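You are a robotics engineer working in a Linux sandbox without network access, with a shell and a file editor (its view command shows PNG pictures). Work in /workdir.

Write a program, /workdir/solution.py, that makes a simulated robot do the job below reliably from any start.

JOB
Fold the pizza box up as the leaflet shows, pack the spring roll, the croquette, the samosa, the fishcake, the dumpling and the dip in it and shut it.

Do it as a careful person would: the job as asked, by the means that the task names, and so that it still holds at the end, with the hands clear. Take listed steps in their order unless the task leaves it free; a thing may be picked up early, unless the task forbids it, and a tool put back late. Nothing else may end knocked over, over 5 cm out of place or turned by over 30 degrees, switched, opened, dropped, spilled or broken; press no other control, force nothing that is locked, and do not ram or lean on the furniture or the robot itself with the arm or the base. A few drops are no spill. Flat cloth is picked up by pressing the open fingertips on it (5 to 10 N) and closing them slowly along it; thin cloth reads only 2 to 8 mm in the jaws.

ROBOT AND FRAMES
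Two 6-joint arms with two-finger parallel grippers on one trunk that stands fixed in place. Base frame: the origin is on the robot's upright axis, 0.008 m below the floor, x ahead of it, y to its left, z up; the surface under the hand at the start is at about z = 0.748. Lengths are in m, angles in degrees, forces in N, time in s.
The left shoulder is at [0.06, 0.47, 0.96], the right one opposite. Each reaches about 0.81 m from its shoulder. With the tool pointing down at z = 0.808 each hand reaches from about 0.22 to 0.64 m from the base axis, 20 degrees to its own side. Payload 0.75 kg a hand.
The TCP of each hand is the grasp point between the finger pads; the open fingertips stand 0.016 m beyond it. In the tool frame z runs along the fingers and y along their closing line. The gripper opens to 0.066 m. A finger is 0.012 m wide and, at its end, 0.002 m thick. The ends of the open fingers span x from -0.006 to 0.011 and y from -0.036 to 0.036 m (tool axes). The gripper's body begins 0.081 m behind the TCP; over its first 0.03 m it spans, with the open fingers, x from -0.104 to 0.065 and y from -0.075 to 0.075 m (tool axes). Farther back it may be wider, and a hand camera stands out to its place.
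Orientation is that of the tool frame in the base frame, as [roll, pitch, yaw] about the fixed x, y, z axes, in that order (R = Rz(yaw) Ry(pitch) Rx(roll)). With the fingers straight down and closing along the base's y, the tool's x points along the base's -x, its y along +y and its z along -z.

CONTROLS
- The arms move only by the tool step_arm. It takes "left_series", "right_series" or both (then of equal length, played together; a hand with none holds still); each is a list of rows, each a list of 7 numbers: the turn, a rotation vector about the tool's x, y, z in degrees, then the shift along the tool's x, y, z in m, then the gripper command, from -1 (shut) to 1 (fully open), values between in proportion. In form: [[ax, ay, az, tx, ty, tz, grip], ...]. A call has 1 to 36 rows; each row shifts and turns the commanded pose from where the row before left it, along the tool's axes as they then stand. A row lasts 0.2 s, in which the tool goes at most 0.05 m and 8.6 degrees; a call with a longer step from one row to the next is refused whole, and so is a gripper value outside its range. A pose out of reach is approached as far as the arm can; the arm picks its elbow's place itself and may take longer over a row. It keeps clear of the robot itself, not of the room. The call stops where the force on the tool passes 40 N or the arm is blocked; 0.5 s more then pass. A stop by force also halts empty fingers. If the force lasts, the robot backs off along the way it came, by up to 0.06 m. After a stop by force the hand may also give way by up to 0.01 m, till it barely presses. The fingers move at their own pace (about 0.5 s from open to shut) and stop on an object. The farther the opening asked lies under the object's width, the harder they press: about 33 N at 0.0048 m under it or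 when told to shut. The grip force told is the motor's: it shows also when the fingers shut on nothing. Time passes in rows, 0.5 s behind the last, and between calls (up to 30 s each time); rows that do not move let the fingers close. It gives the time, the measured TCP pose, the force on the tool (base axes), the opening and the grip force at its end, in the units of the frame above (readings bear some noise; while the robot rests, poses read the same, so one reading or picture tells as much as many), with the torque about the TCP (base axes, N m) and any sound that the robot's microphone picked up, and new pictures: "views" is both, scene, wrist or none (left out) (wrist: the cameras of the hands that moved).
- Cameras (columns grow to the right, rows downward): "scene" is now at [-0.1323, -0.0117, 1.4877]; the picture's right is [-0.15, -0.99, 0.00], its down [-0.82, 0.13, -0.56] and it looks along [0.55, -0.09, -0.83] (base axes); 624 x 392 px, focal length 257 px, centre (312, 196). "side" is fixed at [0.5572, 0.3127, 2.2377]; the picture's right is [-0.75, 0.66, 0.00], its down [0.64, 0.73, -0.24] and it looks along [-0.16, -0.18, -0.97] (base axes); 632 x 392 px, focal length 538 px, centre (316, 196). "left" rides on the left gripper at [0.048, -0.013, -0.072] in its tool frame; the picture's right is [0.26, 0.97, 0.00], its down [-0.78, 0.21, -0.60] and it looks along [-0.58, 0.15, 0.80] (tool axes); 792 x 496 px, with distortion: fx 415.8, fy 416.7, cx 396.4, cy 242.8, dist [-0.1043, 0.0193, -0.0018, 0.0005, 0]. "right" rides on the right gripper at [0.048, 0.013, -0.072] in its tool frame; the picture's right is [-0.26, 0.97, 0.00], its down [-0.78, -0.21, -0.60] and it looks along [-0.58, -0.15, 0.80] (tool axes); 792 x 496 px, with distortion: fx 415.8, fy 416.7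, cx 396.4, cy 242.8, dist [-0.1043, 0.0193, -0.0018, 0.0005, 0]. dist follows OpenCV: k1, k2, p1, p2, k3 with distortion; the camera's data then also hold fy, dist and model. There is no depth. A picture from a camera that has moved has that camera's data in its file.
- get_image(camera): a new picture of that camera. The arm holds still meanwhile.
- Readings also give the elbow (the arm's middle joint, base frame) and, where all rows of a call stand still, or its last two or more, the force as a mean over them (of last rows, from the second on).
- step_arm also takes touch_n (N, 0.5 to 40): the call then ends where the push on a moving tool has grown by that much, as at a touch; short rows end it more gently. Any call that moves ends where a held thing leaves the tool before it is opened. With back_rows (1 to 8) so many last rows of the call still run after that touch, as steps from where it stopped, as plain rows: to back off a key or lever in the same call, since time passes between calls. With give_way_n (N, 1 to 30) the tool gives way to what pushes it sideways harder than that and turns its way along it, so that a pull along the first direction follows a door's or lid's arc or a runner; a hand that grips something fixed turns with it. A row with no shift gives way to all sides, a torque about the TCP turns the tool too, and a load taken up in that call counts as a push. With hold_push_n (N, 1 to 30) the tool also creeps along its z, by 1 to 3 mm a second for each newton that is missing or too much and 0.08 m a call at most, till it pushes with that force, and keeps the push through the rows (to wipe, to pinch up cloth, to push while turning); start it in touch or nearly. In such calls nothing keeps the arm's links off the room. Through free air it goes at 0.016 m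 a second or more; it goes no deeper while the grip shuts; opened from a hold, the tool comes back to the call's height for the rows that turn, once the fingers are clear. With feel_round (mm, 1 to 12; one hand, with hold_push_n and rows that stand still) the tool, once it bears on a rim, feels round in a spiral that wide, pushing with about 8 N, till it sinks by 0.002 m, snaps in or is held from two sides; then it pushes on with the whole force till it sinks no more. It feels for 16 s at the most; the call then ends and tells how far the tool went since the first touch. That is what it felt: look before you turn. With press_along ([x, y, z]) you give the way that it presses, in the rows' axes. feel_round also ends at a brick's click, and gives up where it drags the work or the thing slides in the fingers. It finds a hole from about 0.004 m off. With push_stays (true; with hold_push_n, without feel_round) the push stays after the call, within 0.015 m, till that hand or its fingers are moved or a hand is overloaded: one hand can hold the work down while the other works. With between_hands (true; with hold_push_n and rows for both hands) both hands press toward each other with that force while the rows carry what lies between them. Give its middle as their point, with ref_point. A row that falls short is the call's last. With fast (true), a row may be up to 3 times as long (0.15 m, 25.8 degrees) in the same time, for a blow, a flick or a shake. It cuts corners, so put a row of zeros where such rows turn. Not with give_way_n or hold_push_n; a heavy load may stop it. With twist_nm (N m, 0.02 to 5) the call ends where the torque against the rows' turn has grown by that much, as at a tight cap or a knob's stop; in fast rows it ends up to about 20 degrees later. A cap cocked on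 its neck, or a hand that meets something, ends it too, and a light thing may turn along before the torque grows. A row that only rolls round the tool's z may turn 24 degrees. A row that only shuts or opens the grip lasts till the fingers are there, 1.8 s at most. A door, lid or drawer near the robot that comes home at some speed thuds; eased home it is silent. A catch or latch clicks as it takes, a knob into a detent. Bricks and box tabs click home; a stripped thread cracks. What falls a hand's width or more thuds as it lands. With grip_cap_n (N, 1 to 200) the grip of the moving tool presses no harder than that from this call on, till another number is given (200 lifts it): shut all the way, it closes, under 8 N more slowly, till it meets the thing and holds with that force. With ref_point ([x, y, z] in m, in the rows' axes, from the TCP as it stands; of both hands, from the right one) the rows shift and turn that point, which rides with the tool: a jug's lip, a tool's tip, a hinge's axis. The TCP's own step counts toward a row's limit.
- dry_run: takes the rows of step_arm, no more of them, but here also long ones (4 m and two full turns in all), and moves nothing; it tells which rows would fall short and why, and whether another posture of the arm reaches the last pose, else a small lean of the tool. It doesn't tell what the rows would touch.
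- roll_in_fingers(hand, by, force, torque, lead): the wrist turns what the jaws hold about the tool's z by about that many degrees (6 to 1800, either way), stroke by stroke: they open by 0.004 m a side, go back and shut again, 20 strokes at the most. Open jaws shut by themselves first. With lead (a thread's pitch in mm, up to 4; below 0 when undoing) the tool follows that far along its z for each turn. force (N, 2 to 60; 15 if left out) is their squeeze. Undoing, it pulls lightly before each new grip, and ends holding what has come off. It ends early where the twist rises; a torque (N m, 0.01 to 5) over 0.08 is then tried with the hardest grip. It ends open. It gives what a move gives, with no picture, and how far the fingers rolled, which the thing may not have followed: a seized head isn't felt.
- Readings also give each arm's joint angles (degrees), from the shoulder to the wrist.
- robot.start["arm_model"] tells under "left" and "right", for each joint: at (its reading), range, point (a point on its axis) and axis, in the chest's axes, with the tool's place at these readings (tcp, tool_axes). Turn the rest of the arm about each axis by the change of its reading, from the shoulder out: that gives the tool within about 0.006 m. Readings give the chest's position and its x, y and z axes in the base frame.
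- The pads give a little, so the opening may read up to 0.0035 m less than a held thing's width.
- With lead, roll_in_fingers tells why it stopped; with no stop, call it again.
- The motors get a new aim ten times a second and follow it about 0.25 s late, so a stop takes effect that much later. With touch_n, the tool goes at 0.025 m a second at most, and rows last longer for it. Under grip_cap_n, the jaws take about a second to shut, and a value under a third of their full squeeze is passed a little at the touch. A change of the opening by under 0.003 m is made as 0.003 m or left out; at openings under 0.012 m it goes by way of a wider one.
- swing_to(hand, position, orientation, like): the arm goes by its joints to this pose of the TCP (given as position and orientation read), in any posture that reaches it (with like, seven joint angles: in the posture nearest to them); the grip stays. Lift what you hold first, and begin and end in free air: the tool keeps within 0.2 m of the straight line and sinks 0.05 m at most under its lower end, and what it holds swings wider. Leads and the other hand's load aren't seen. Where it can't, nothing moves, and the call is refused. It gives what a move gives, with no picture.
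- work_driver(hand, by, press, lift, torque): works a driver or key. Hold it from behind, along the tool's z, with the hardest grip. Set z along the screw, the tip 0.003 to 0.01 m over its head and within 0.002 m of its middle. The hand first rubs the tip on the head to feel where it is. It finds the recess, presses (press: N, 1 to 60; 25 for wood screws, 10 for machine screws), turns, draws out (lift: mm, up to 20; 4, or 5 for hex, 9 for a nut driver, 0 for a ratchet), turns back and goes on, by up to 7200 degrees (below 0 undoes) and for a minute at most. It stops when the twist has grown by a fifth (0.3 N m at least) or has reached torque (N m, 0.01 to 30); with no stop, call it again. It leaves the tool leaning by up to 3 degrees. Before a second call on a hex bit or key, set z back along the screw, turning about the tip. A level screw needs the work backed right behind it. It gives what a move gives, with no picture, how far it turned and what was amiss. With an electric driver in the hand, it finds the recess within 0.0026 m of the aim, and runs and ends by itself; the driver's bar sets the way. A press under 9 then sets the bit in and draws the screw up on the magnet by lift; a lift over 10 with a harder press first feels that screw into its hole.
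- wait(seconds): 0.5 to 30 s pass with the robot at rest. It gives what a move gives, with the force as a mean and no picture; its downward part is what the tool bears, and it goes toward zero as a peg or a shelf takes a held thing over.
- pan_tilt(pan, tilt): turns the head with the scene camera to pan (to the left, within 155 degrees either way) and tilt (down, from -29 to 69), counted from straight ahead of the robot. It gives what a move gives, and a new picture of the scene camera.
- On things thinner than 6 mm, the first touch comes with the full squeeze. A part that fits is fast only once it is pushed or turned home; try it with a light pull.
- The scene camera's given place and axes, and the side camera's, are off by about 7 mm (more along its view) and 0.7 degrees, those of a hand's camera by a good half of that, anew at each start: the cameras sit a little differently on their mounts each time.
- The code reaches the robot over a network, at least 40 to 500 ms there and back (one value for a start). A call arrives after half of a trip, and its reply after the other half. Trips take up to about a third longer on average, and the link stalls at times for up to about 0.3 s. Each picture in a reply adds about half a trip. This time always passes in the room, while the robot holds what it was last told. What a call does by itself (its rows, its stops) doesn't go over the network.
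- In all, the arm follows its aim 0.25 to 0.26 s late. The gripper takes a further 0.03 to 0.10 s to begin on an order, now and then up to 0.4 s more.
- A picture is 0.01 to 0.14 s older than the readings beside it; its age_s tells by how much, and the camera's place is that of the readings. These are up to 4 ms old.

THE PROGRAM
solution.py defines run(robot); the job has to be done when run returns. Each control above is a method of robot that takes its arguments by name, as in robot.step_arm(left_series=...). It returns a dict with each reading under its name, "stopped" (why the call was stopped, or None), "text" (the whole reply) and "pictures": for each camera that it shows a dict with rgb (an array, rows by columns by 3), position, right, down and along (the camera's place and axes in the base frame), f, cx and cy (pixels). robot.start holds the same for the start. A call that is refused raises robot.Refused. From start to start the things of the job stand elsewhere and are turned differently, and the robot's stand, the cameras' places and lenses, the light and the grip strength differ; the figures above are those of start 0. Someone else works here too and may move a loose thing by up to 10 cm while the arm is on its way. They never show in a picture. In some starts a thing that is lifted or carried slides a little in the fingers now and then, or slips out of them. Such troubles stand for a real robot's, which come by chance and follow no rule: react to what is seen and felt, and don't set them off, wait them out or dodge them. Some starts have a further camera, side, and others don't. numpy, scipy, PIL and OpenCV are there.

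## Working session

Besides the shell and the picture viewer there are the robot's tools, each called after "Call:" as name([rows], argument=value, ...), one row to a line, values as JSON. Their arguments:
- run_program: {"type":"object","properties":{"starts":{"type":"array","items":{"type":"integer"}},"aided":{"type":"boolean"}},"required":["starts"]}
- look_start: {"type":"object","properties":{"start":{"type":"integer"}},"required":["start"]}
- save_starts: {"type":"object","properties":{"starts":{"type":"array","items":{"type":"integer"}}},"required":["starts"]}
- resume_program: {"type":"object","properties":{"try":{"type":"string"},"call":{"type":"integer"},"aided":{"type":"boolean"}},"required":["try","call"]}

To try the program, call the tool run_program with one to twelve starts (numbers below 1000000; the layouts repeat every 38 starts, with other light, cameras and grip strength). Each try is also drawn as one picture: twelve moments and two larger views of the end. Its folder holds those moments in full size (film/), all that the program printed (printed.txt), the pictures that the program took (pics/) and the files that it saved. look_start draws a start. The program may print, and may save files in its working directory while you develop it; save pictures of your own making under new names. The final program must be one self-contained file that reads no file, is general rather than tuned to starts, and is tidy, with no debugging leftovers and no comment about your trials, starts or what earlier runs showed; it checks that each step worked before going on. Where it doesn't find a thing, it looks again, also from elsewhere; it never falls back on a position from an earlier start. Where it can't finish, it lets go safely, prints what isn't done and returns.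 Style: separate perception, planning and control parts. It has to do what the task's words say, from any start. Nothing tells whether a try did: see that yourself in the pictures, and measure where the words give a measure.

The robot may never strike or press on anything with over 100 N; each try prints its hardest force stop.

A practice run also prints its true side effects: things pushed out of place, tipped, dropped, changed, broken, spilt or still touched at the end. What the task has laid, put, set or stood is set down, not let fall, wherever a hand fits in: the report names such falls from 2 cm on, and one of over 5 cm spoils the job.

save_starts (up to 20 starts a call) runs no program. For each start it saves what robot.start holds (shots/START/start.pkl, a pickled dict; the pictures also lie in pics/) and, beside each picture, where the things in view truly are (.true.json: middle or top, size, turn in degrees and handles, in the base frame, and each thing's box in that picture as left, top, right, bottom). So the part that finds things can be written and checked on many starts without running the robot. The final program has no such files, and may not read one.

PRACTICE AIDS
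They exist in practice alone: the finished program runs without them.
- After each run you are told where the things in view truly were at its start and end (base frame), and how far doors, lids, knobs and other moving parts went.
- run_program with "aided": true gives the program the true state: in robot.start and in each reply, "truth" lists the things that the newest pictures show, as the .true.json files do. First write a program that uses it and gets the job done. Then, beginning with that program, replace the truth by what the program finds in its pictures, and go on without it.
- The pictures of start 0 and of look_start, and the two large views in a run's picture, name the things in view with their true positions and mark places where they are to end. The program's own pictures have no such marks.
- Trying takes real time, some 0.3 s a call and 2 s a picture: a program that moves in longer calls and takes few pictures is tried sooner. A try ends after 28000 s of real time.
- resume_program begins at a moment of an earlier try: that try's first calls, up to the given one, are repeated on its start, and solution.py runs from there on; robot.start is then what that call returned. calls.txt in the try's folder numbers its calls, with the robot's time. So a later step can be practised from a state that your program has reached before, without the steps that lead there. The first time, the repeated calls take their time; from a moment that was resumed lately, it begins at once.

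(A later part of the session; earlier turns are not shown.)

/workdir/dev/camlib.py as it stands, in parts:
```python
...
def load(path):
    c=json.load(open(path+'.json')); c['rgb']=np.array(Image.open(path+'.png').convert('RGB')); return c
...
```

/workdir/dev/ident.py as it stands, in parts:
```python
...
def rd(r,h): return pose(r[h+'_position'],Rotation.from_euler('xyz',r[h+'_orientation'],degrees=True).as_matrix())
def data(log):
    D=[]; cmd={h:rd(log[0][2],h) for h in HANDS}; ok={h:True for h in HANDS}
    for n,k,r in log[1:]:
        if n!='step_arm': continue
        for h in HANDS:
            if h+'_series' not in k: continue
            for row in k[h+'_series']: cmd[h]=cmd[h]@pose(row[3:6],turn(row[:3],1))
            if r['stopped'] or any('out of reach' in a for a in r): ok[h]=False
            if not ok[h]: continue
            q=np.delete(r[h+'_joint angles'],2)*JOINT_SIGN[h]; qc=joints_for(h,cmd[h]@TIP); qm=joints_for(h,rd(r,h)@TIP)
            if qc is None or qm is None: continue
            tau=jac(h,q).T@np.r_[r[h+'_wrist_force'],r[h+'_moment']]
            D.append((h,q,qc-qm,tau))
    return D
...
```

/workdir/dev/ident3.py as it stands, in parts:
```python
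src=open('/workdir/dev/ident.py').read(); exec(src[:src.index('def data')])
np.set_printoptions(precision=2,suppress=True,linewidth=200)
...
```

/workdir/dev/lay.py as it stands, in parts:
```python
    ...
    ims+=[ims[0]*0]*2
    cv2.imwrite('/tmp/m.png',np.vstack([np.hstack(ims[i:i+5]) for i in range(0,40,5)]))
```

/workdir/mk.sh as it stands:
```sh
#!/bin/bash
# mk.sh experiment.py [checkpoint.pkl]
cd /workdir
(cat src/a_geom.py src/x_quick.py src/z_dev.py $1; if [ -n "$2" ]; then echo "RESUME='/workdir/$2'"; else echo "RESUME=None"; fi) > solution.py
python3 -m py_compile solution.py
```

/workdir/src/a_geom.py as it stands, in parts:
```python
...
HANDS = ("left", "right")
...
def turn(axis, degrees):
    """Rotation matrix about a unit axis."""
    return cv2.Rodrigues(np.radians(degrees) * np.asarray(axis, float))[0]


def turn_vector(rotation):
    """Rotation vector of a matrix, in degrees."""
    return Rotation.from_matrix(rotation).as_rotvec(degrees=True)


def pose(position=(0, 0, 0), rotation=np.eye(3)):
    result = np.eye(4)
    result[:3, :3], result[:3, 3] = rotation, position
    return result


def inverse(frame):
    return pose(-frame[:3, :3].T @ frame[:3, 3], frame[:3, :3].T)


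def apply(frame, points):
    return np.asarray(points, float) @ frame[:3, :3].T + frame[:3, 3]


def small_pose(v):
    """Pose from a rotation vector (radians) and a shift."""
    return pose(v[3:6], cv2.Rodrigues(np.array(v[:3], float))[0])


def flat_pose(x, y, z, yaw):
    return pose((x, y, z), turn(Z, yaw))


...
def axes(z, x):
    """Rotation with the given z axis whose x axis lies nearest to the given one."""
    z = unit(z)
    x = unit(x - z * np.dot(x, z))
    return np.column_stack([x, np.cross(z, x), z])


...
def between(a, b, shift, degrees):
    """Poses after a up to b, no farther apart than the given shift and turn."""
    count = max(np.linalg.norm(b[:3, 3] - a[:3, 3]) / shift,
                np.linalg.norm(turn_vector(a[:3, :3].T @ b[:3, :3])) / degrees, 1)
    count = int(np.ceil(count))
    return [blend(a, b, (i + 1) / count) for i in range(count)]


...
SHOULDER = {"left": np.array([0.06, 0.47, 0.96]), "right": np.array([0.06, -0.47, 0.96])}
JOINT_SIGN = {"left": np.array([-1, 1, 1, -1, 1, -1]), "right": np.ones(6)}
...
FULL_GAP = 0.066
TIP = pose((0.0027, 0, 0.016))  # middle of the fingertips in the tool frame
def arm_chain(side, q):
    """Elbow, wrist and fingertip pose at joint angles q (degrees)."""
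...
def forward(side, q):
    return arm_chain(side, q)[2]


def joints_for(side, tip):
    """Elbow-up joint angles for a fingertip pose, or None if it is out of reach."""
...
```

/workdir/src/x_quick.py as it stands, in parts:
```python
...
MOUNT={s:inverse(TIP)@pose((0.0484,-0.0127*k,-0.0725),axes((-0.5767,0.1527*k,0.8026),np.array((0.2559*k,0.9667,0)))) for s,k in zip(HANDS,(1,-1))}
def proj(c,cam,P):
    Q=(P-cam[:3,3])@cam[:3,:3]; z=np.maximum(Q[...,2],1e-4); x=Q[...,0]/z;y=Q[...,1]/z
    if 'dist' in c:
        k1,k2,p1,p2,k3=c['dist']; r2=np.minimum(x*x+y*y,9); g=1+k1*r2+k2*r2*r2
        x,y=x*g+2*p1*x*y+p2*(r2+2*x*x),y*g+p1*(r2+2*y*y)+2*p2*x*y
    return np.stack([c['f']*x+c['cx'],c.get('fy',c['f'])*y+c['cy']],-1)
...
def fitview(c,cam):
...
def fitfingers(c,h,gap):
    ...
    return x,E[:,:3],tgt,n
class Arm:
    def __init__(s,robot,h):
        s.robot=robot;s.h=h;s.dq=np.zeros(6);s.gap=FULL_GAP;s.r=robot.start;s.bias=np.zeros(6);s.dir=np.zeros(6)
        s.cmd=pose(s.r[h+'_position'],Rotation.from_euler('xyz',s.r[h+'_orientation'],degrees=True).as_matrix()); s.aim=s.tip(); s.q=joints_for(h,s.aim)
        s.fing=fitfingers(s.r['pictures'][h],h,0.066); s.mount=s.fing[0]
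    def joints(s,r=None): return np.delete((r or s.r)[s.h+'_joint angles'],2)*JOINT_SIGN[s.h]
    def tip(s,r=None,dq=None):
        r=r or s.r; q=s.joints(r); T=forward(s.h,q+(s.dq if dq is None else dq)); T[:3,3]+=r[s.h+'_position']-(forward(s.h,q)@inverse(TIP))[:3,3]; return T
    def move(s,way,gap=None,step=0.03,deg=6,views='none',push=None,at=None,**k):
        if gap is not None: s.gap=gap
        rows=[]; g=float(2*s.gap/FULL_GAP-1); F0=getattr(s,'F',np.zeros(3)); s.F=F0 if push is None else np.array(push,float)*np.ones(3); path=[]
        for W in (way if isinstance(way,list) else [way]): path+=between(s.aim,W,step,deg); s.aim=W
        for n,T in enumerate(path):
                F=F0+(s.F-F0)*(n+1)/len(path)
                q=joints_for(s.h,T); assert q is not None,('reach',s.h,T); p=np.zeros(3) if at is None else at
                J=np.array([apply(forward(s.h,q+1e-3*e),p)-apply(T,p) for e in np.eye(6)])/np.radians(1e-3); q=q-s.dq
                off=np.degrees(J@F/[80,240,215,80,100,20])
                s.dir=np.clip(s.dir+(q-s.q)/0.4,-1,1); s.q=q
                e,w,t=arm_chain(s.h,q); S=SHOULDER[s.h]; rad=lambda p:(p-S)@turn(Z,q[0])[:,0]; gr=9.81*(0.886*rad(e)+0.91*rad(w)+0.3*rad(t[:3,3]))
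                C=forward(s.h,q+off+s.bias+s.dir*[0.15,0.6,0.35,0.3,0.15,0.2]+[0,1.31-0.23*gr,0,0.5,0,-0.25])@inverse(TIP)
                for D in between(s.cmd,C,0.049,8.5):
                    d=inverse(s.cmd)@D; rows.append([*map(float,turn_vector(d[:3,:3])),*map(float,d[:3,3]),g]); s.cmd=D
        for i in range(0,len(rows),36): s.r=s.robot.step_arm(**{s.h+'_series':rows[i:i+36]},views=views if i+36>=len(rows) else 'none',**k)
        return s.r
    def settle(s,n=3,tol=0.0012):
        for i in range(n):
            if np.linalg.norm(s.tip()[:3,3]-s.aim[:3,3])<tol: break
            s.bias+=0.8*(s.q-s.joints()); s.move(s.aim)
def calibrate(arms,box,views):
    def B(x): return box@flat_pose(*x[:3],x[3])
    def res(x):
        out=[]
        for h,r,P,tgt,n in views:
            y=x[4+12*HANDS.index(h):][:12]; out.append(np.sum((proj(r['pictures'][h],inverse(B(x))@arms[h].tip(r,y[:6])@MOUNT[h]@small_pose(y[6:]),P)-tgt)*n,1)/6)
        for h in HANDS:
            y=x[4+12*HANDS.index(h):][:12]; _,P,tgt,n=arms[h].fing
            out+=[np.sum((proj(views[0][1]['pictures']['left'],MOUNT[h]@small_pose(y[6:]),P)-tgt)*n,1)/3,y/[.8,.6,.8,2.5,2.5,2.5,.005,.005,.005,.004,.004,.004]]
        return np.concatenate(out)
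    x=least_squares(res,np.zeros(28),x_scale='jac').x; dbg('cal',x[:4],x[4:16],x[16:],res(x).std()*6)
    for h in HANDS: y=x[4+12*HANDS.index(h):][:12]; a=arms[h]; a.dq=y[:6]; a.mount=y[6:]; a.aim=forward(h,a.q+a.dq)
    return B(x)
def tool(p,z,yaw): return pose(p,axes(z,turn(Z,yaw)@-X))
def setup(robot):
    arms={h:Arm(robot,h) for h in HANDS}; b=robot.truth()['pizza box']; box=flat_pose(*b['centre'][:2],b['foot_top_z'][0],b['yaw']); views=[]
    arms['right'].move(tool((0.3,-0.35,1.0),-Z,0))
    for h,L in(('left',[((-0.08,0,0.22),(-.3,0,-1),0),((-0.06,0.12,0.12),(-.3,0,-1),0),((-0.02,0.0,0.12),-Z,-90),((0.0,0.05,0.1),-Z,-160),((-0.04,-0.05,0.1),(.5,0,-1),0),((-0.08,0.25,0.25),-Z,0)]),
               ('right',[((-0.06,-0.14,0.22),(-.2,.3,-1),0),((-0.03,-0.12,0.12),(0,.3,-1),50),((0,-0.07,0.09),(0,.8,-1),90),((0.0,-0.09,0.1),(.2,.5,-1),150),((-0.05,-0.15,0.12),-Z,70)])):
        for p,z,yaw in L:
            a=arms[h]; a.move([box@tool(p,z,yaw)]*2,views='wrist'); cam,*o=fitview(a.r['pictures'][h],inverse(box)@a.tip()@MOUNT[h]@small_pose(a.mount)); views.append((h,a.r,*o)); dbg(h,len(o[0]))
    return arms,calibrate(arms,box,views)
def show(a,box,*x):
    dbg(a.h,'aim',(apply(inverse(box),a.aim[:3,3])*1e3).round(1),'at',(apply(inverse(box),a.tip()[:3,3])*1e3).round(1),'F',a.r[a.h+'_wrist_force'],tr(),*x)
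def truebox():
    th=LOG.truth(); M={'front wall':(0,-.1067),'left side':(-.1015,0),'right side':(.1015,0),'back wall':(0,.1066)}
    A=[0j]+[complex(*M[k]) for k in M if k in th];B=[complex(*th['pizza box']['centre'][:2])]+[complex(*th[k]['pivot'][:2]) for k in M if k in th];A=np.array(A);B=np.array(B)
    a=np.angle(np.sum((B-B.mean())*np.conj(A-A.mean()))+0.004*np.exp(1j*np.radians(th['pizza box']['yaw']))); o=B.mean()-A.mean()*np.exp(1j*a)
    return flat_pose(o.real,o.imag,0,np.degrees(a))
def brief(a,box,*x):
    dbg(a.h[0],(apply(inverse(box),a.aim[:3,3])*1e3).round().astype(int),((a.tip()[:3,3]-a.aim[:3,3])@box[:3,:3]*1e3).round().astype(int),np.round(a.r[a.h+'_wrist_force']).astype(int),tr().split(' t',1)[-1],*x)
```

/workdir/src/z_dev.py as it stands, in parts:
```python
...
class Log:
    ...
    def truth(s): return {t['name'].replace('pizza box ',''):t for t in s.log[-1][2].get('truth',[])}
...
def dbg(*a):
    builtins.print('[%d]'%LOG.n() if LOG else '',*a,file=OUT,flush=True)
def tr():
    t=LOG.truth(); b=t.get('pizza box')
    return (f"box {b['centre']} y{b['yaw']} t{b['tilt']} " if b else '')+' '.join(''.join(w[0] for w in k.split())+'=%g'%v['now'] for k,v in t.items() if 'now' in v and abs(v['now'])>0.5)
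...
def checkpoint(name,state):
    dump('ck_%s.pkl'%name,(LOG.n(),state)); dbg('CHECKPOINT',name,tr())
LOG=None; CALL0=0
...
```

Call:
run_program(starts=[8,3], aided=true)

```text
start 8: the program ran to its end; ended at 318 s after 213 calls; force stops 0; side effects: none; picture: runs/015_start8/film.png
truly, at the start (base frame, m): pizza box middle [0.416, 0.12, 0.745], turned -4.0 degrees; spring roll middle [0.392, -0.221, 0.765], turned -85.0 degrees; pizza box inside top [0.416, 0.122, 0.746], turned -4.0 degrees; croquette middle [0.461, -0.26, 0.766], turned -94.0 degrees; samosa middle [0.474, -0.174, 0.763], turned -79.0 degrees; fishcake middle [0.541, -0.264, 0.762], turned -89.0 degrees; dumpling middle [0.554, -0.179, 0.766], turned -97.0 degrees; dip middle [0.625, -0.218, 0.769], turned -74.0 degrees; pizza box left front ear middle [0.28, -0.002, 0.745], turned to -0.0 degrees (shut 90.0, open 0.0); pizza box left side middle [0.289, 0.13, 0.745], turned to 0.0 degrees (shut 90.0, open 0.0); pizza box front wall middle [0.406, -0.012, 0.745], turned to -0.0 degrees (shut 90.0, open 0.0); chopping board middle [0.51, -0.219, 0.748], turned -89.0 degrees; pizza box wall top middle [0.404, -0.04, 0.745], turned to -0.0 degrees (shut 90.0, open 0.0); pizza box inner wall middle [0.402, -0.069, 0.745], turned to 0.0 degrees (shut 90.0, open 0.0); pizza box left back ear middle [0.3, 0.261, 0.745], turned to 0.0 degrees (shut 90.0, open 0.0); pizza box right front ear middle [0.533, -0.022, 0.745], turned to -0.0 degrees (shut 90.0, open 0.0)
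truly, at the end (base frame, m): pizza box middle [0.416, 0.12, 0.745], turned -4.0 degrees; spring roll middle [0.392, -0.221, 0.765], turned -85.0 degrees; pizza box inside top [0.416, 0.122, 0.746], turned -4.0 degrees; croquette middle [0.461, -0.26, 0.766], turned -94.0 degrees; samosa middle [0.474, -0.174, 0.763], turned -79.0 degrees; fishcake middle [0.541, -0.264, 0.762], turned -89.0 degrees; dumpling middle [0.554, -0.179, 0.766], turned -97.0 degrees; dip middle [0.625, -0.218, 0.769], turned -74.0 degrees; pizza box left lid wing middle [0.319, 0.391, 0.745], turned to 0.0 degrees (shut 90.0, open 0.0); pizza box lid flap middle [0.445, 0.501, 0.745], turned to 0.0 degrees (shut 90.0, open 0.0); pizza box lid middle [0.436, 0.379, 0.745], turned to 0.0 degrees (shut 90.0, open 0.0); pizza box left back ear middle [0.3, 0.261, 0.745], turned to 0.0 degrees (shut 90.0, open 0.0); pizza box back wall middle [0.426, 0.252, 0.745], turned to -0.0 degrees (shut 90.0, open 0.0); pizza box right lid wing middle [0.553, 0.373, 0.745], turned to 0.0 degrees (shut 90.0, open 0.0); pizza box right back ear middle [0.553, 0.242, 0.745], turned to 0.0 degrees (shut 90.0, open 0.0); chopping board middle [0.51, -0.219, 0.748], turned -89.0 degrees
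truly, parts that move: pizza box left front ear turns from 90 (shut) to 0 (open) degrees: -0 at the start, -0 to -0 on the way, -0 at the end; pizza box left side turns from 90 (shut) to 0 (open) degrees: 0 at the start, 0 to 0 on the way, 0 at the end; pizza box front wall turns from 90 (shut) to 0 (open) degrees: -0 at the start, -0 to -0 on the way, -0 at the end; pizza box wall top turns from 90 (shut) to 0 (open) degrees: -0 at the start, -0 to -0 on the way, -0 at the end; pizza box inner wall turns from 90 (shut) to 0 (open) degrees: 0 at the start, 0 to 0 on the way, 0 at the end; pizza box left back ear turns from 90 (shut) to 0 (open) degrees: 0 at the start, 0 to 0 on the way, 0 at the end; pizza box right front ear turns from 90 (shut) to 0 (open) degrees: -0 at the start, -0 to -0 on the way, -0 at the end; pizza box back wall turns from 90 (shut) to 0 (open) degrees: -0 at the start, -0 to -0 on the way, -0 at the end

start 3: the program ran to its end; ended at 358 s after 213 calls; force stops 0; side effects: none; picture: runs/015_start3/film.png
truly, at the start (base frame, m): pizza box middle [0.425, 0.165, 0.739], turned 2.0 degrees; spring roll middle [0.651, -0.311, 0.76], turned 77.0 degrees; pizza box inside top [0.425, 0.166, 0.741], turned 2.0 degrees; croquette middle [0.597, -0.253, 0.761], turned 68.0 degrees; samosa middle [0.558, -0.331, 0.758], turned 83.0 degrees; fishcake middle [0.523, -0.225, 0.757], turned 73.0 degrees; dumpling middle [0.483, -0.301, 0.761], turned 65.0 degrees; dip middle [0.428, -0.242, 0.763], turned 88.0 degrees; pizza box left front ear middle [0.302, 0.029, 0.739], turned to -0.0 degrees (shut 90.0, open 0.0); pizza box front wall middle [0.429, 0.032, 0.739], turned to -0.0 degrees (shut 90.0, open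 0.0); pizza box wall top middle [0.43, 0.004, 0.739], turned to -0.0 degrees (shut 90.0, open 0.0); pizza box inner wall middle [0.43, -0.025, 0.739], turned to 0.0 degrees (shut 90.0, open 0.0); pizza box left side middle [0.298, 0.161, 0.739], turned to 0.0 degrees (shut 90.0, open 0.0); pizza box right front ear middle [0.556, 0.036, 0.739], turned to -0.0 degrees (shut 90.0, open 0.0); chopping board middle [0.538, -0.276, 0.743], turned 73.0 degrees; pizza box right side middle [0.552, 0.168, 0.739], turned to 0.0 degrees (shut 90.0, open 0.0)
truly, at the end (base frame, m): pizza box middle [0.425, 0.165, 0.739], turned 2.0 degrees; spring roll middle [0.651, -0.311, 0.76], turned 77.0 degrees; pizza box inside top [0.425, 0.166, 0.741], turned 2.0 degrees; croquette middle [0.597, -0.253, 0.761], turned 68.0 degrees; samosa middle [0.558, -0.331, 0.758], turned 83.0 degrees; fishcake middle [0.523, -0.225, 0.757], turned 73.0 degrees; dumpling middle [0.483, -0.301, 0.761], turned 65.0 degrees; dip middle [0.428, -0.242, 0.763], turned 88.0 degrees; pizza box left lid wing middle [0.3, 0.424, 0.739], turned to 0.0 degrees (shut 90.0, open 0.0); pizza box lid middle [0.417, 0.424, 0.739], turned to 0.0 degrees (shut 90.0, open 0.0); pizza box lid flap middle [0.413, 0.546, 0.739], turned to 0.0 degrees (shut 90.0, open 0.0); pizza box left back ear middle [0.294, 0.293, 0.739], turned to 0.0 degrees (shut 90.0, open 0.0); pizza box back wall middle [0.421, 0.297, 0.739], turned to -0.0 degrees (shut 90.0, open 0.0); pizza box right lid wing middle [0.534, 0.431, 0.739], turned to 0.0 degrees (shut 90.0, open 0.0); pizza box right back ear middle [0.548, 0.3, 0.739], turned to 0.0 degrees (shut 90.0, open 0.0); pizza box left side middle [0.298, 0.161, 0.739], turned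 to 0.0 degrees (shut 90.0, open 0.0)
truly, parts that move: pizza box left front ear turns from 90 (shut) to 0 (open) degrees: -0 at the start, -0 to -0 on the way, -0 at the end; pizza box front wall turns from 90 (shut) to 0 (open) degrees: -0 at the start, -0 to -0 on the way, -0 at the end; pizza box wall top turns from 90 (shut) to 0 (open) degrees: -0 at the start, -0 to -0 on the way, -0 at the end; pizza box inner wall turns from 90 (shut) to 0 (open) degrees: 0 at the start, 0 to 0 on the way, 0 at the end; pizza box left side turns from 90 (shut) to 0 (open) degrees: 0 at the start, 0 to 0 on the way, 0 at the end; pizza box right front ear turns from 90 (shut) to 0 (open) degrees: -0 at the start, -0 to -0 on the way, -0 at the end; pizza box right side turns from 90 (shut) to 0 (open) degrees: 0 at the start, 0 to 0 on the way, 0 at the end; pizza box left back ear turns from 90 (shut) to 0 (open) degrees: 0 at the start, 0 to 0 on the way, 0 at the end
```

```bash
cd /workdir; cat > dev/ident4.py <<'EOF'
src=open('/workdir/dev/ident.py').read(); exec(src[:src.index('def data')])
im=np.full((6*170,6*260,3),255,np.uint8)
for k,st in enumerate((8,3)):
    D=pickle.load(open(f'runs/015_start{st}/id.pkl','rb'))
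    QC=np.array([d[1][-1] for d in D]); Q=np.array([np.delete(d[2]['left_joint angles'],2)*JOINT_SIGN['left'] for d in D]); N=np.array([len(d[1]) for d in D])
    QP=np.array([joints_for('left',rd(d[2],'left')@TIP) for d in D]); print((QP-Q).mean(0),(QP-Q).std(0))
    for p in range(3):
        for j in range(6):
            ox,oy=(3*k+p)*260+130,j*170+85
            for g in(-1,0,1): cv2.line(im,(ox-125,oy+g*50),(ox+125,oy+g*50),(200,200,200))
            cv2.line(im,(ox,oy-80),(ox,oy+80),(200,200,200))
            E=(QC-Q)[71*p+1:71*p+71,j]; cv2.putText(im,'%.2f'%E.mean(),(ox-125,oy-60),0,0.5,(0,0,0))
            for i in range(71*p+1,71*p+71):
                cv2.circle(im,(int(ox+np.clip(Q[i,j]-Q[i-1,j],-4,4)*30),int(oy-(QC[i,j]-Q[i,j]-E.mean())*50)),2,{1:(0,0,255),3:(0,160,0),8:(255,0,0)}[N[i]],-1)
cv2.imwrite('/tmp/m.png',im)
EOF
python3 dev/ident4.py
```

```text
[-0.003  0.003  0.005  0.025 -0.047 -0.062] [0.037 0.04  0.055 0.046 0.057 0.061]
[-0.002  0.     0.01   0.022 -0.047 -0.06 ] [0.037 0.041 0.051 0.045 0.056 0.055]
```

View /tmp/m.png

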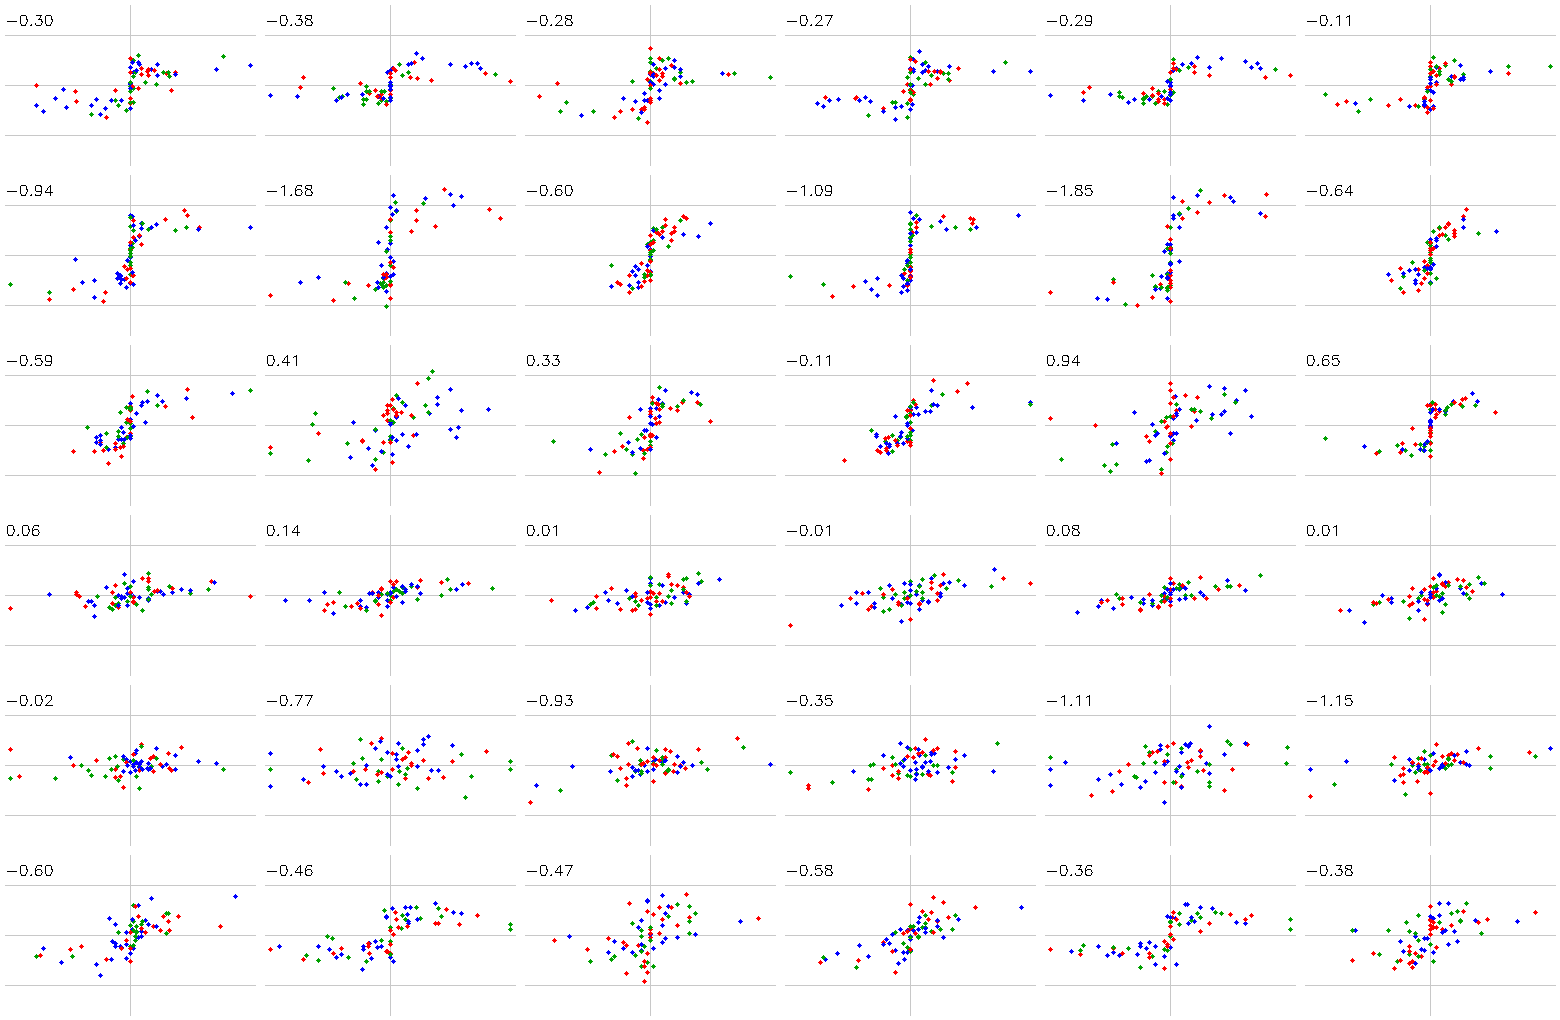

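```bash
cd /workdir; cat > dev/ident5.py <<'EOF'
src=open('/workdir/dev/ident.py').read(); exec(src[:src.index('def data')])
np.set_printoptions(precision=2,suppress=True,linewidth=200)
for k,st in enumerate((8,3)):
    D=pickle.load(open(f'runs/015_start{st}/id.pkl','rb'))
    for i,d in enumerate(D):
        x=[(a,d[2][a]) for a in d[2] if a not in D[0][2]]
        if x or d[2]['stopped']: print(i,x)
    QC=np.array([d[1][-1] for d in D]); Q=np.array([np.delete(d[2]['left_joint angles'],2)*JOINT_SIGN['left'] for d in D]); E=QC-Q
    if k==0:
        for i in range(0,213,14): print(i,E[i:i+14].mean(0),Q[i:i+14].mean(0))
    S=np.tanh(np.diff(Q,axis=0,prepend=Q[:1])/0.15)
    for p in range(3):
        s=slice(71*p+1,71*p+71)
        for j in (2,4,5):
            m=abs(S[s,j])>0.9; A=np.c_[S[s,j],np.ones(70),np.delete(E[s],j,1)][m]; c=np.linalg.lstsq(A,E[s,j][m],rcond=None)[0]; print(p,j,c[:2],np.insert(c[2:],j,0),'%.2f'%(A@c-E[s,j][m]).std())
EOF
python3 dev/ident5.py
```

```text
0 [-0.06 -0.9  -0.66  0.06  0.05 -0.51] [-42.74  19.55 107.63  -2.64  56.08 -42.24]
14 [-0.15 -0.97 -0.53  0.05  0.   -0.44] [-41.85  19.83 101.52   2.61  53.92 -43.06]
28 [-0.42 -0.93 -0.36  0.06 -0.02 -0.72] [-42.63  16.22 105.6   -3.29  55.81 -42.86]
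42 [-0.42 -0.87 -0.84  0.16 -0.06 -0.67] [-43.81  16.8  107.64  -2.05  55.89 -42.02]
56 [-0.39 -1.02 -0.53 -0.04 -0.09 -0.63] [-41.99  18.97 106.31   1.52  60.69 -42.93]
70 [-0.45 -1.49  0.11  0.08 -0.52 -0.51] [-30.78  38.91  70.42   0.31  74.39 -31.63]
84 [-0.43 -1.89  0.45  0.07 -0.65 -0.32] [-27.49  41.36  66.67  -1.29  74.67 -35.4 ]
98 [-0.48 -1.7   0.33  0.22 -0.78 -0.45] [-30.76  39.04  66.39  -0.41  69.64 -30.89]
112 [-0.25 -1.86  0.6   0.2  -0.9  -0.46] [-31.56  39.9   66.64  -3.14  69.54 -29.45]
126 [-0.3  -1.29  0.5   0.14 -0.95 -0.55] [-28.66  38.48  68.99  -0.95  71.49 -27.82]
140 [-0.33 -0.91  0.6  -0.03 -1.01 -0.34] [ -8.06   4.6  124.34  -1.53  54.06  -9.94]
154 [-0.17 -0.58  0.3   0.01 -0.92 -0.26] [ -4.8   -2.41 131.92  -1.41  46.63  -3.79]
168 [-0.46 -0.69  0.25  0.11 -0.8  -0.53] [ -8.29  -2.06 132.74  -0.61  48.94  -1.95]
182 [-0.27 -0.49  0.34 -0.03 -0.94 -0.63] [ -4.34  -3.88 134.61   0.09  53.35  -2.06]
196 [-0.17 -0.54  0.11  0.01 -0.97 -0.53] [ -4.83   1.09 132.7    0.09  51.81  -3.68]
210 [-0.13 -0.53  0.53 -0.07 -0.96 -0.73] [ -3.4    1.47 132.17  -2.17  51.57  -5.67]
0 2 [ 0.37 -0.6 ] [-0.07 -0.1   0.   -0.27 -0.46  0.07] 0.17
0 4 [ 0.05 -0.1 ] [ 0.11  0.01 -0.05 -0.11  0.   -0.12] 0.17
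0 5 [ 0.25 -0.47] [ 0.14  0.03  0.1  -0.39 -0.16  0.  ] 0.21
1 2 [ 0.38 -0.44] [ 0.05 -0.1   0.   -0.09 -0.86  0.12] 0.24
1 4 [ 0.02 -0.51] [ 0.04  0.04 -0.27 -0.14  0.    0.1 ] 0.25
1 5 [ 0.34 -0.41] [-0.14  0.06  0.   -0.3  -0.06  0.  ] 0.13
2 2 [0.45 0.12] [ 0.11  0.08  0.   -0.02 -0.43  0.2 ] 0.20
2 4 [ 0.08 -0.99] [ 0.05 -0.1  -0.06 -0.1   0.   -0.07] 0.22
2 5 [ 0.28 -0.25] [ 0.17  0.01  0.04 -0.59  0.12  0.  ] 0.24
0 2 [ 0.44 -0.36] [ 0.02 -0.07  0.    0.12 -0.66  0.01] 0.10
0 4 [ 0.1  -0.28] [ 0.14  0.05 -0.   -0.02  0.   -0.  ] 0.21
0 5 [ 0.29 -0.51] [ 0.24  0.01  0.06 -0.28  0.09  0.  ] 0.18
1 2 [ 0.45 -0.11] [-0.05 -0.1   0.   -0.29 -0.71 -0.14] 0.15
1 4 [ 0.07 -0.72] [-0.13  0.12 -0.27  0.34  0.   -0.06] 0.25
1 5 [ 0.35 -0.34] [ 0.    0.03 -0.04 -0.16 -0.09  0.  ] 0.12
2 2 [0.44 0.11] [-0.03 -0.11  0.    0.08 -0.35 -0.03] 0.09
2 4 [ 0.11 -1.18] [-0.03 -0.01  0.04 -0.06  0.    0.02] 0.17
2 5 [ 0.26 -0.04] [ 0.17 -0.05 -0.11 -0.88  0.23  0.  ] 0.18
```

```bash
cd /workdir; cat > dev/ident6.py <<'EOF'
src=open('/workdir/dev/ident.py').read(); exec(src[:src.index('def data')])
np.set_printoptions(precision=1,suppress=True,linewidth=200)
R=[]
for k,st in enumerate((8,3)):
    D=pickle.load(open(f'runs/015_start{st}/id.pkl','rb'))
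    QC=np.array([d[1][-1] for d in D]); Q=np.array([np.delete(d[2]['left_joint angles'],2)*JOINT_SIGN['left'] for d in D]); E=QC-Q; R.append(E)
print([np.corrcoef(R[0][:70,j],R[1][:70,j])[0,1].round(2) for j in range(6)])
for i in range(66,92): print(i,R[0][i],R[1][i],Q[i]-Q[i-1],(forward('left',QC[i])[:3,3]-forward('left',Q[i])[:3,3])*1e3,len(D[i][1]))
EOF
python3 dev/ident6.py
```

```text
[np.float64(0.91), np.float64(0.89), np.float64(0.89), np.float64(0.45), np.float64(0.37), np.float64(0.74)]
66 [-0.9 -1.  -0.8  0.   0.  -0.6] [-0.8 -1.6  0.1 -0.3 -0.5 -0.7] [-0.9 -1.5  0.1  0.3  2.8  0. ] [-1.  -7.4  9.6] 8
67 [-0.1 -0.8 -0.2 -0.2 -0.1 -0.4] [-0.2 -1.3  0.5  0.1 -0.6 -0.6] [ 1.3 -0.1  1.1 -0.2 -1.4  0.3] [ 0.7 -1.8  6. ] 3
68 [-0.6 -1.1 -0.3  0.  -0.3 -0.6] [-0.6 -1.4  0.3 -0.1 -0.7 -0.6] [-0.1 -0.2  0.1  0.4 -2.6  0. ] [-0.6 -5.5  7.3] 3
69 [-0.6 -0.7 -0.5  0.1 -0.3 -0.9] [-0.6 -1.   0.1 -0.2 -0.4 -0.9] [ 0.   0.   0.  -0.4 -0.6  0. ] [-0.8 -5.2  5.9] 1
70 [-0.4 -0.2 -0.7 -0.  -0.3 -0.4] [-0.4 -0.5  0.   0.1 -0.3 -0.4] [ 0.   0.  -0.1  0.2 -0.5  0. ] [-0.2 -3.3  2.9] 3
71 [-0.4 -1.2  0.2 -0.2 -0.5 -0.5] [-0.1 -1.   0.3 -0.3 -0.9 -0.2] [ 10.5  21.7 -38.1  -3.8  13.   11. ] [ 2.3 -3.5  7.2] 1
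72 [-0.6 -2.7  0.4  0.1 -1.  -0.3] [-0.4 -2.5  0.1  0.2 -0.7  0.1] [ 0.1 -0.1 -2.2 -0.2  2.   0.3] [ 3.5 -6.  22.1] 3
73 [-0.7 -1.9  0.   0.2 -0.9 -1. ] [-0.7 -1.7  0.1  0.2 -0.9 -0.8] [-0.1  0.  -1.8  0.2 -0.1 -0.6] [ 1.6 -7.6 15. ] 3
74 [-0.7 -2.2  0.2  0.2 -0.6 -0.6] [-0.6 -2.   0.4  0.3 -0.7 -0.4] [-0.5  0.  -0.1  0.3 -0.8  0. ] [ 0.7 -6.4 16.7] 3
75 [-0.5 -2.6  0.6  0.2 -1.  -0.8] [-0.4 -2.4  0.7  0.  -0.9 -0.5] [ 0.   0.   0.   0.8 -0.6 -0.1] [ 0.8 -4.7 18.2] 1
76 [ 0.2 -1.4  0.4 -0.2 -0.2 -0.2] [ 0.1 -1.6  0.8 -0.  -0.3 -0.1] [ 1.3  0.   2.  -2.3  1.3  0.8] [ 0.3  0.2 10.9] 8
77 [ 0.  -0.5  0.1  0.  -0.3 -0.9] [ 0.1 -0.7  0.7  0.1 -0.7 -1. ] [0.4 0.1 0.  0.  0.6 0.2] [1.2 1.2 2.7] 8
78 [-0.7 -0.9  0.1  0.3 -0.5 -0.6] [-0.6 -1.1  0.6  0.2 -0.7 -0.6] [ 0.   0.1  0.1  0.3 -0.3 -0.8] [-1.2 -4.8  6.4] 8
79 [-0.1 -0.5  0.2 -0.  -0.2 -0.9] [ 0.  -0.8  1.2 -0.  -0.9 -0.8] [ 3.   2.1  1.7  0.3  1.8 -1.7] [-1.   0.9  1.1] 8
80 [-0.6 -0.4  0.2 -0.  -0.2  0. ] [-0.6 -0.7  1.2 -0.  -0.8  0. ] [-0.2  1.8  0.8 -2.1 -0.4  2. ] [-4.3 -3.4  0.1] 1
81 [-0.6 -2.3 -0.3  0.2 -0.5 -0.1] [-0.5 -2.3 -0.   0.2 -0.6  0.1] [-1.7 -0.6 -2.   2.   1.9  1.5] [ 4.7 -6.8 19.2] 3
82 [-0.7 -2.1 -0.1  0.2 -0.6 -0.1] [-0.5 -2.2  0.2  0.1 -0.9  0.2] [-0.4 -0.1 -0.7  1.1  0.4  0.5] [ 4.1 -6.6 17.9] 8
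83 [-0.5 -2.2  0.1  0.1 -0.3 -0.9] [-0.5 -2.5  0.5  0.2 -1.1 -1. ] [ 0.   0.  -0.1  1.5 -0.5 -1. ] [ 4.  -6.4 18.7] 3
84 [ 0.3 -1.7  0.8 -0.1 -0.8 -0.8] [ 0.3 -2.   1.5  0.  -1.4 -0.8] [ 0.9  0.   0.2 -0.1 -2.4 -2.1] [ 2.5  1.2 10.7] 8
85 [-0.5 -1.5  0.3 -0.1 -0.4 -0.6] [-0.5 -1.8  1.2 -0.1 -0.9 -0.6] [ 0.   0.   1.8 -0.9  1.  -0.5] [-1.6 -4.2  9.4] 8
86 [ 0.1 -2.3 -0.  -0.2 -0.9 -0.8] [ 0.1 -2.9  1.1 -0.1 -1.5 -0.7] [ 0.8 -1.1 -5.4 -2.3  0.2 -5.8] [ 4.7 -2.  20.8] 1
87 [-0.5 -2.2 -0.3  0.  -0.7  0.1] [-0.4 -2.8  0.8 -0.1 -1.3  0.1] [-0.4 -1.5 -0.5 -0.3 -1.2  1.7] [ 2.5 -6.  22.4] 3
88 [-0.7 -2.3  0.7  0.3 -0.7  0.1] [-0.6 -2.5  1.2  0.3 -0.9 -0. ] [-0.9 -0.5  0.7  0.6 -0.7  1. ] [-1.5 -4.  16.8] 3
89 [-0.7 -2.1  0.7  0.1 -0.6 -0. ] [-0.5 -2.4  1.4  0.2 -1.  -0. ] [-0.4  0.   0.   0.   0.7  0.1] [-1.2 -3.4 15.4] 1
90 [-0.6 -1.6  0.7  0.1 -0.5 -0. ] [-0.6 -1.8  1.1 -0.  -0.7 -0.1] [-2.9 -0.2  2.7 -0.2  0.7  2.2] [-3.1 -4.5 10.4] 8
91 [-0.1 -0.8  0.5 -0.1 -0.4 -0.2] [-0.1 -1.   0.9 -0.2 -1.2 -0.1] [ 3.2  0.9 -0.1 -1.  -1.7  1.3] [ 0.7 -2.7  4.6] 1
```

```bash
cd /workdir; cat > src/e_arm.py <<'EOF'

# ---------------------------------------------------------------------------
# Control: one arm
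# ---------------------------------------------------------------------------

JOINT_STIFFNESS = np.array([80, 220, 200, 80, 100, 20])  # N m a radian
MOST_ROWS = 36


class Setback(Exception):
    """A step could not be done."""


class Arm:
    """Moves the true fingertips of one soft arm, allowing for sag, friction and wanted forces."""

    def __init__(self, robot, side):
        self.robot, self.side, self.reply = robot, side, robot.start
        self.offsets = np.zeros(6)  # true joint angles less the read ones
        self.trim = np.zeros(6)  # what is left of the following error, learnt on the way
        self.heading = np.zeros(6)  # the way each joint last turned, from -1 to 1
        self.force, self.force_point = np.zeros(3), np.zeros(3)
        self.gap = FULL_GAP
        self.goal = self.read_joints()
        lifted = forward(side, self.goal + self.give(self.goal)[0]) @ inverse(TIP)
        if np.linalg.norm(turn_vector(turn(Y, 180) @ lifted[:3, :3])) < 3:
            lifted[:3, :3] = turn(Y, 180)
        self.command = lifted

    def reading(self, name):
        return np.asarray(self.reply[f"{self.side}_{name}"], float)

    def read_joints(self):
        return np.delete(self.reading("joint angles"), 2) * JOINT_SIGN[self.side]

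    @property
    def aim(self):
        return forward(self.side, self.goal + self.offsets)

    @property
    def tip(self):
        q = self.read_joints()
        tip = forward(self.side, q + self.offsets)
        tip[:3, 3] += self.reading("position") - (forward(self.side, q) @ inverse(TIP))[:3, 3]
        return tip

    def give(self, q):
        """Lead that each joint needs against the arm's weight and against its friction."""
        elbow, wrist, tip = arm_chain(self.side, q)
        weight = 8.7 * elbow + 8.9 * wrist + 2.9 * tip[:3, 3] - 20.5 * SHOULDER[self.side]
        load = weight @ turn(Z, q[0])[:, 0]
        return np.array([0, 0.4 - 0.24 * load, -0.3, 0, 0, 0]), np.array([0.33, 0.11 * load, 0.42, 0.05, 0.07, 0.3])

    def rows_to(self, q, force, gap):
        """Rows that bring the read joint angles to q while the fingertips exert the force."""
        self.heading = np.clip(self.heading + (q - self.goal) / 0.25, -1, 1)
        self.goal = q
        sag, friction = self.give(q)
        lead = friction * self.heading
        if force.any():
            point = apply(forward(self.side, q), self.force_point)
            slopes = [apply(forward(self.side, q + step), self.force_point) - point for step in np.eye(6) / 100]
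            push = np.degrees(np.array(slopes) @ force / np.radians(0.01) / JOINT_STIFFNESS)
            lead = push + np.where(lead * push < 0, lead * np.exp(-(push / friction) ** 2), lead)
        rows = []
        target = forward(self.side, q + sag + lead + self.trim) @ inverse(TIP)
        for step in between(self.command, target, 0.049, 8.5):
            change, self.command = inverse(self.command) @ step, step
            rows.append([*turn_vector(change[:3, :3]).tolist(), *change[:3, 3].tolist(), 2 * gap / FULL_GAP - 1])
        return rows

    def follow(self, path, gap=None, push=None, at=None, **options):
        """Goes through true joint angles; the push (N, base axes) is built up on the way."""
        if gap is not None:
            self.gap = float(np.clip(gap, 0, FULL_GAP))
        if at is not None:
            self.force_point = np.asarray(at, float)
        before = self.force
        if push is not None:
            self.force = push * np.ones(3)
        rows = []
        for i, q in enumerate(path):
            rows += self.rows_to(q - self.offsets, before + (self.force - before) * (i + 1) / len(path), self.gap)
        for first in range(0, len(rows), MOST_ROWS):
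            self.reply = self.robot.step_arm(**{f"{self.side}_series": rows[first:first + MOST_ROWS]}, **options)
            short = [text for name, text in self.reply.items() if "out of reach" in name]
            if self.reply["stopped"] or short:
                self.take_stock()
                raise Setback(f"the {self.side} arm was held up: {self.reply['stopped'] or short[0]}")

    def take_stock(self):
        """After a stop the robot commands the pose that it measures."""
        self.goal = self.read_joints()
        self.command = forward(self.side, self.goal) @ inverse(TIP)
        self.force, self.trim = np.zeros(3), np.zeros(6)

    def move(self, *poses, shift=0.02, degrees=5, **options):
        """Goes straight from pose to pose."""
        path, last = [], self.aim
        for target in poses:
            path += [joints_for(self.side, step) for step in between(last, target, shift, degrees)]
            last = target
        if any(q is None for q in path):
            raise Setback(f"a pose is out of the {self.side} arm's reach")
        self.follow(path, **options)

    def stay(self, rows=2, **options):
        self.follow([self.goal + self.offsets] * rows, **options)

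    def settle(self, within=0.001):
        """Takes up the following error in free air."""
        for _ in range(4):
            if np.linalg.norm(self.tip[:3, 3] - self.aim[:3, 3]) < within:
                return
            lag = self.goal - self.read_joints()
            self.trim += lag * [0.8, 0.8, 0.8, 0.5, 0.5, 0.5]
            self.heading = np.clip(self.heading + lag / 0.15, -1, 1)
            self.stay(1)
EOF
python3 - <<'EOF'
s=open('src/x_quick.py').read()
i=s.index("class Arm:")
s=s[:i]+'''def calibrate(arms,box,views):
    def B(x): return box@flat_pose(*x[:3],x[3])
    def res(x):
        out=[]
        for h,q,c,P,tgt,n in views:
            y=x[4+12*HANDS.index(h):][:12]; out.append(np.sum((proj(c,inverse(B(x))@forward(h,q+y[:6])@MOUNT[h]@small_pose(y[6:]),P)-tgt)*n,1)/6)
        for h in HANDS:
            y=x[4+12*HANDS.index(h):][:12]; _,P,tgt,n=arms[h].fing
            out+=[np.sum((proj(LOG.start['pictures'][h],MOUNT[h]@small_pose(y[6:]),P)-tgt)*n,1)/3,y/[.8,.6,.8,2.5,2.5,2.5,.005,.005,.005,.004,.004,.004]]
        return np.concatenate(out+[x[:4]/[.001,.001,.001,.3]])
    x=least_squares(res,np.zeros(28),x_scale='jac').x; dbg('cal',x[:4],x[4:16],x[16:],res(x).std()*6)
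    for h in HANDS: y=x[4+12*HANDS.index(h):][:12]; a=arms[h]; a.offsets=y[:6]; a.mount=y[6:]
    return B(x)
def tool(p,z,yaw): return pose(p,axes(z,turn(Z,yaw)@-X))
def setup(robot):
    arms={h:Arm(robot,h) for h in HANDS}; b=robot.truth()['pizza box']; box=pose(Z*b['foot_top_z'][0])@truebox(); views=[]
    for h,a in arms.items(): a.fing=fitfingers(robot.start['pictures'][h],h,0.066); a.mount=a.fing[0]
    arms['right'].move(tool((0.3,-0.35,1.0),-Z,0))
    for h,L in(('left',[((-0.08,0,0.22),(-.3,0,-1),0),((-0.06,0.12,0.12),(-.3,0,-1),0),((-0.02,0.0,0.12),-Z,-90),((0.0,0.05,0.1),-Z,-160),((-0.04,-0.05,0.1),(.5,0,-1),0),((-0.08,0.25,0.25),-Z,0)]),
               ('right',[((-0.06,-0.14,0.22),(-.2,.3,-1),0),((-0.03,-0.12,0.12),(0,.3,-1),50),((0,-0.07,0.09),(0,.8,-1),90),((0.0,-0.09,0.1),(.2,.5,-1),150),((-0.08,-0.25,0.2),-Z,70)])):
        for p,z,yaw in L:
            a=arms[h]; a.move(*[box@tool(p,z,yaw)]*2,shift=0.04,degrees=8); c=robot.get_image(camera=h)['pictures'][h]; cam,*o=fitview(c,inverse(box)@a.tip@MOUNT[h]@small_pose(a.mount)); views.append((h,a.read_joints(),c,*o))
    return arms,calibrate(arms,box,views)
def truebox():
    th=LOG.truth(); M={'front wall':(0,-.1067),'left side':(-.1015,0),'right side':(.1015,0),'back wall':(0,.1066),'wall top':(0,-.1578),'inner wall':(0,-.1644),'lid':(0,.158),'lid flap':(0,.36)}
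    A=[0j]+[complex(*M[k]) for k in M if k in th];B=[complex(*th['pizza box']['centre'][:2])]+[complex(*th[k]['pivot'][:2]) for k in M if k in th];A=np.array(A);B=np.array(B)
    a=np.angle(np.sum((B-B.mean())*np.conj(A-A.mean()))+0.004*np.exp(1j*np.radians(th['pizza box']['yaw']))); o=B.mean()-A.mean()*np.exp(1j*a)
    return flat_pose(o.real,o.imag,0,np.degrees(a))
def brief(a,box,*x):
    dbg(a.side[0],*x,(apply(inverse(box),a.aim[:3,3])*1e3).round().astype(int),((a.tip[:3,3]-a.aim[:3,3])@box[:3,:3]*1e3).round().astype(int),'F',np.round(a.reading('wrist_force')).astype(int),'gap %.1f f %.1f'%(a.reading('finger_gap')*1e3,a.reading('finger_force')),tr().split(' t',1)[-1])
'''
open('src/x_quick.py','w').write(s)
EOF
sed -i 's#src/a_geom.py src/x_quick.py#src/a_geom.py src/e_arm.py src/x_quick.py#' mk.sh
cat > dev/e14.py <<'EOF'
def side(robot,a,off,name,hp,u,w,yaw,bm):
    ax=np.cross(u,Z); h=a.side; th=0
    for cycle in range(6):
        robot.get_image(camera='scene'); box=off@truebox(); d=0.011 if th<25 else 0.016
        def P(z,b,g): return box@pose(np.array([*hp,z])-u*d+turn(ax,b)@u*g/2,turn(ax,b)@tool(Z,-Z,yaw)[:3,:3])
        e=-u@tool(Z,-Z,yaw)[:3,:3]; gap=lambda:float(a.reading('finger_gap'))
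        def B(*x):
            T=inverse(box)@a.tip; y=T[:3,1]*np.sign(T[:3,1]@u); g=gap(); i=T[:3,3]-y*g/2-[*hp,0]; th=LOG.truth().get(name,{}).get('now',-99)
            dbg(*x,'roll %.1f in %.1f %.1f gap %.1f f %.1f'%(np.degrees(np.arcsin(y[2])),i@u*1e3,i[2]*1e3,g*1e3,a.reading('finger_force')),np.round(a.reading('wrist_force')).astype(int),'M %.2f'%(a.reading('moment')@ax),th)
            return th
        a.move(P(0.08,-2.5,0.066),P(0.015,-2.5,0.066),gap=0.066); a.settle(); robot.get_image(camera=h); B('over')
        a.move(P(0.003,-2.5,0.066),shift=0.005); a.stay(3,push=-24*Z,at=e*0.033)
        g=d+w*np.cos(np.radians(th)); a.move(*[P(0.003,-2.5,g)]*2,gap=0,grip_cap_n=16,at=e*g/2); B('sq')
        for b in np.linspace(-2.5,bm,5)[1:]:
            a.move(P(0.003,b,gap()-0.001),degrees=4,at=e*gap()/2); B(round(b))
            if a.reading('finger_force')<2 or gap()<0.001: break
        a.move(P(0.003,b,0.066),gap=0.066,push=0); B('open')
        a.move(P(0.08,b,0.066),P(0.1,0,0.066)); th=B('free')
        if th>80: break
def main(robot,state):
    if not state: state=setup(robot); checkpoint('cal',state)
    arms,box=state; L,R=arms['left'],arms['right']
    off=box@inverse(truebox())
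    side(robot,L,off,'right side',(0.1015,0.05),X,0.0514,-90,30)
    for i in range(3): robot.wait(seconds=20); dbg(tr())
    checkpoint('far',(arms,off))
EOF
./mk.sh dev/e14.py
```

```text
(no output)
```

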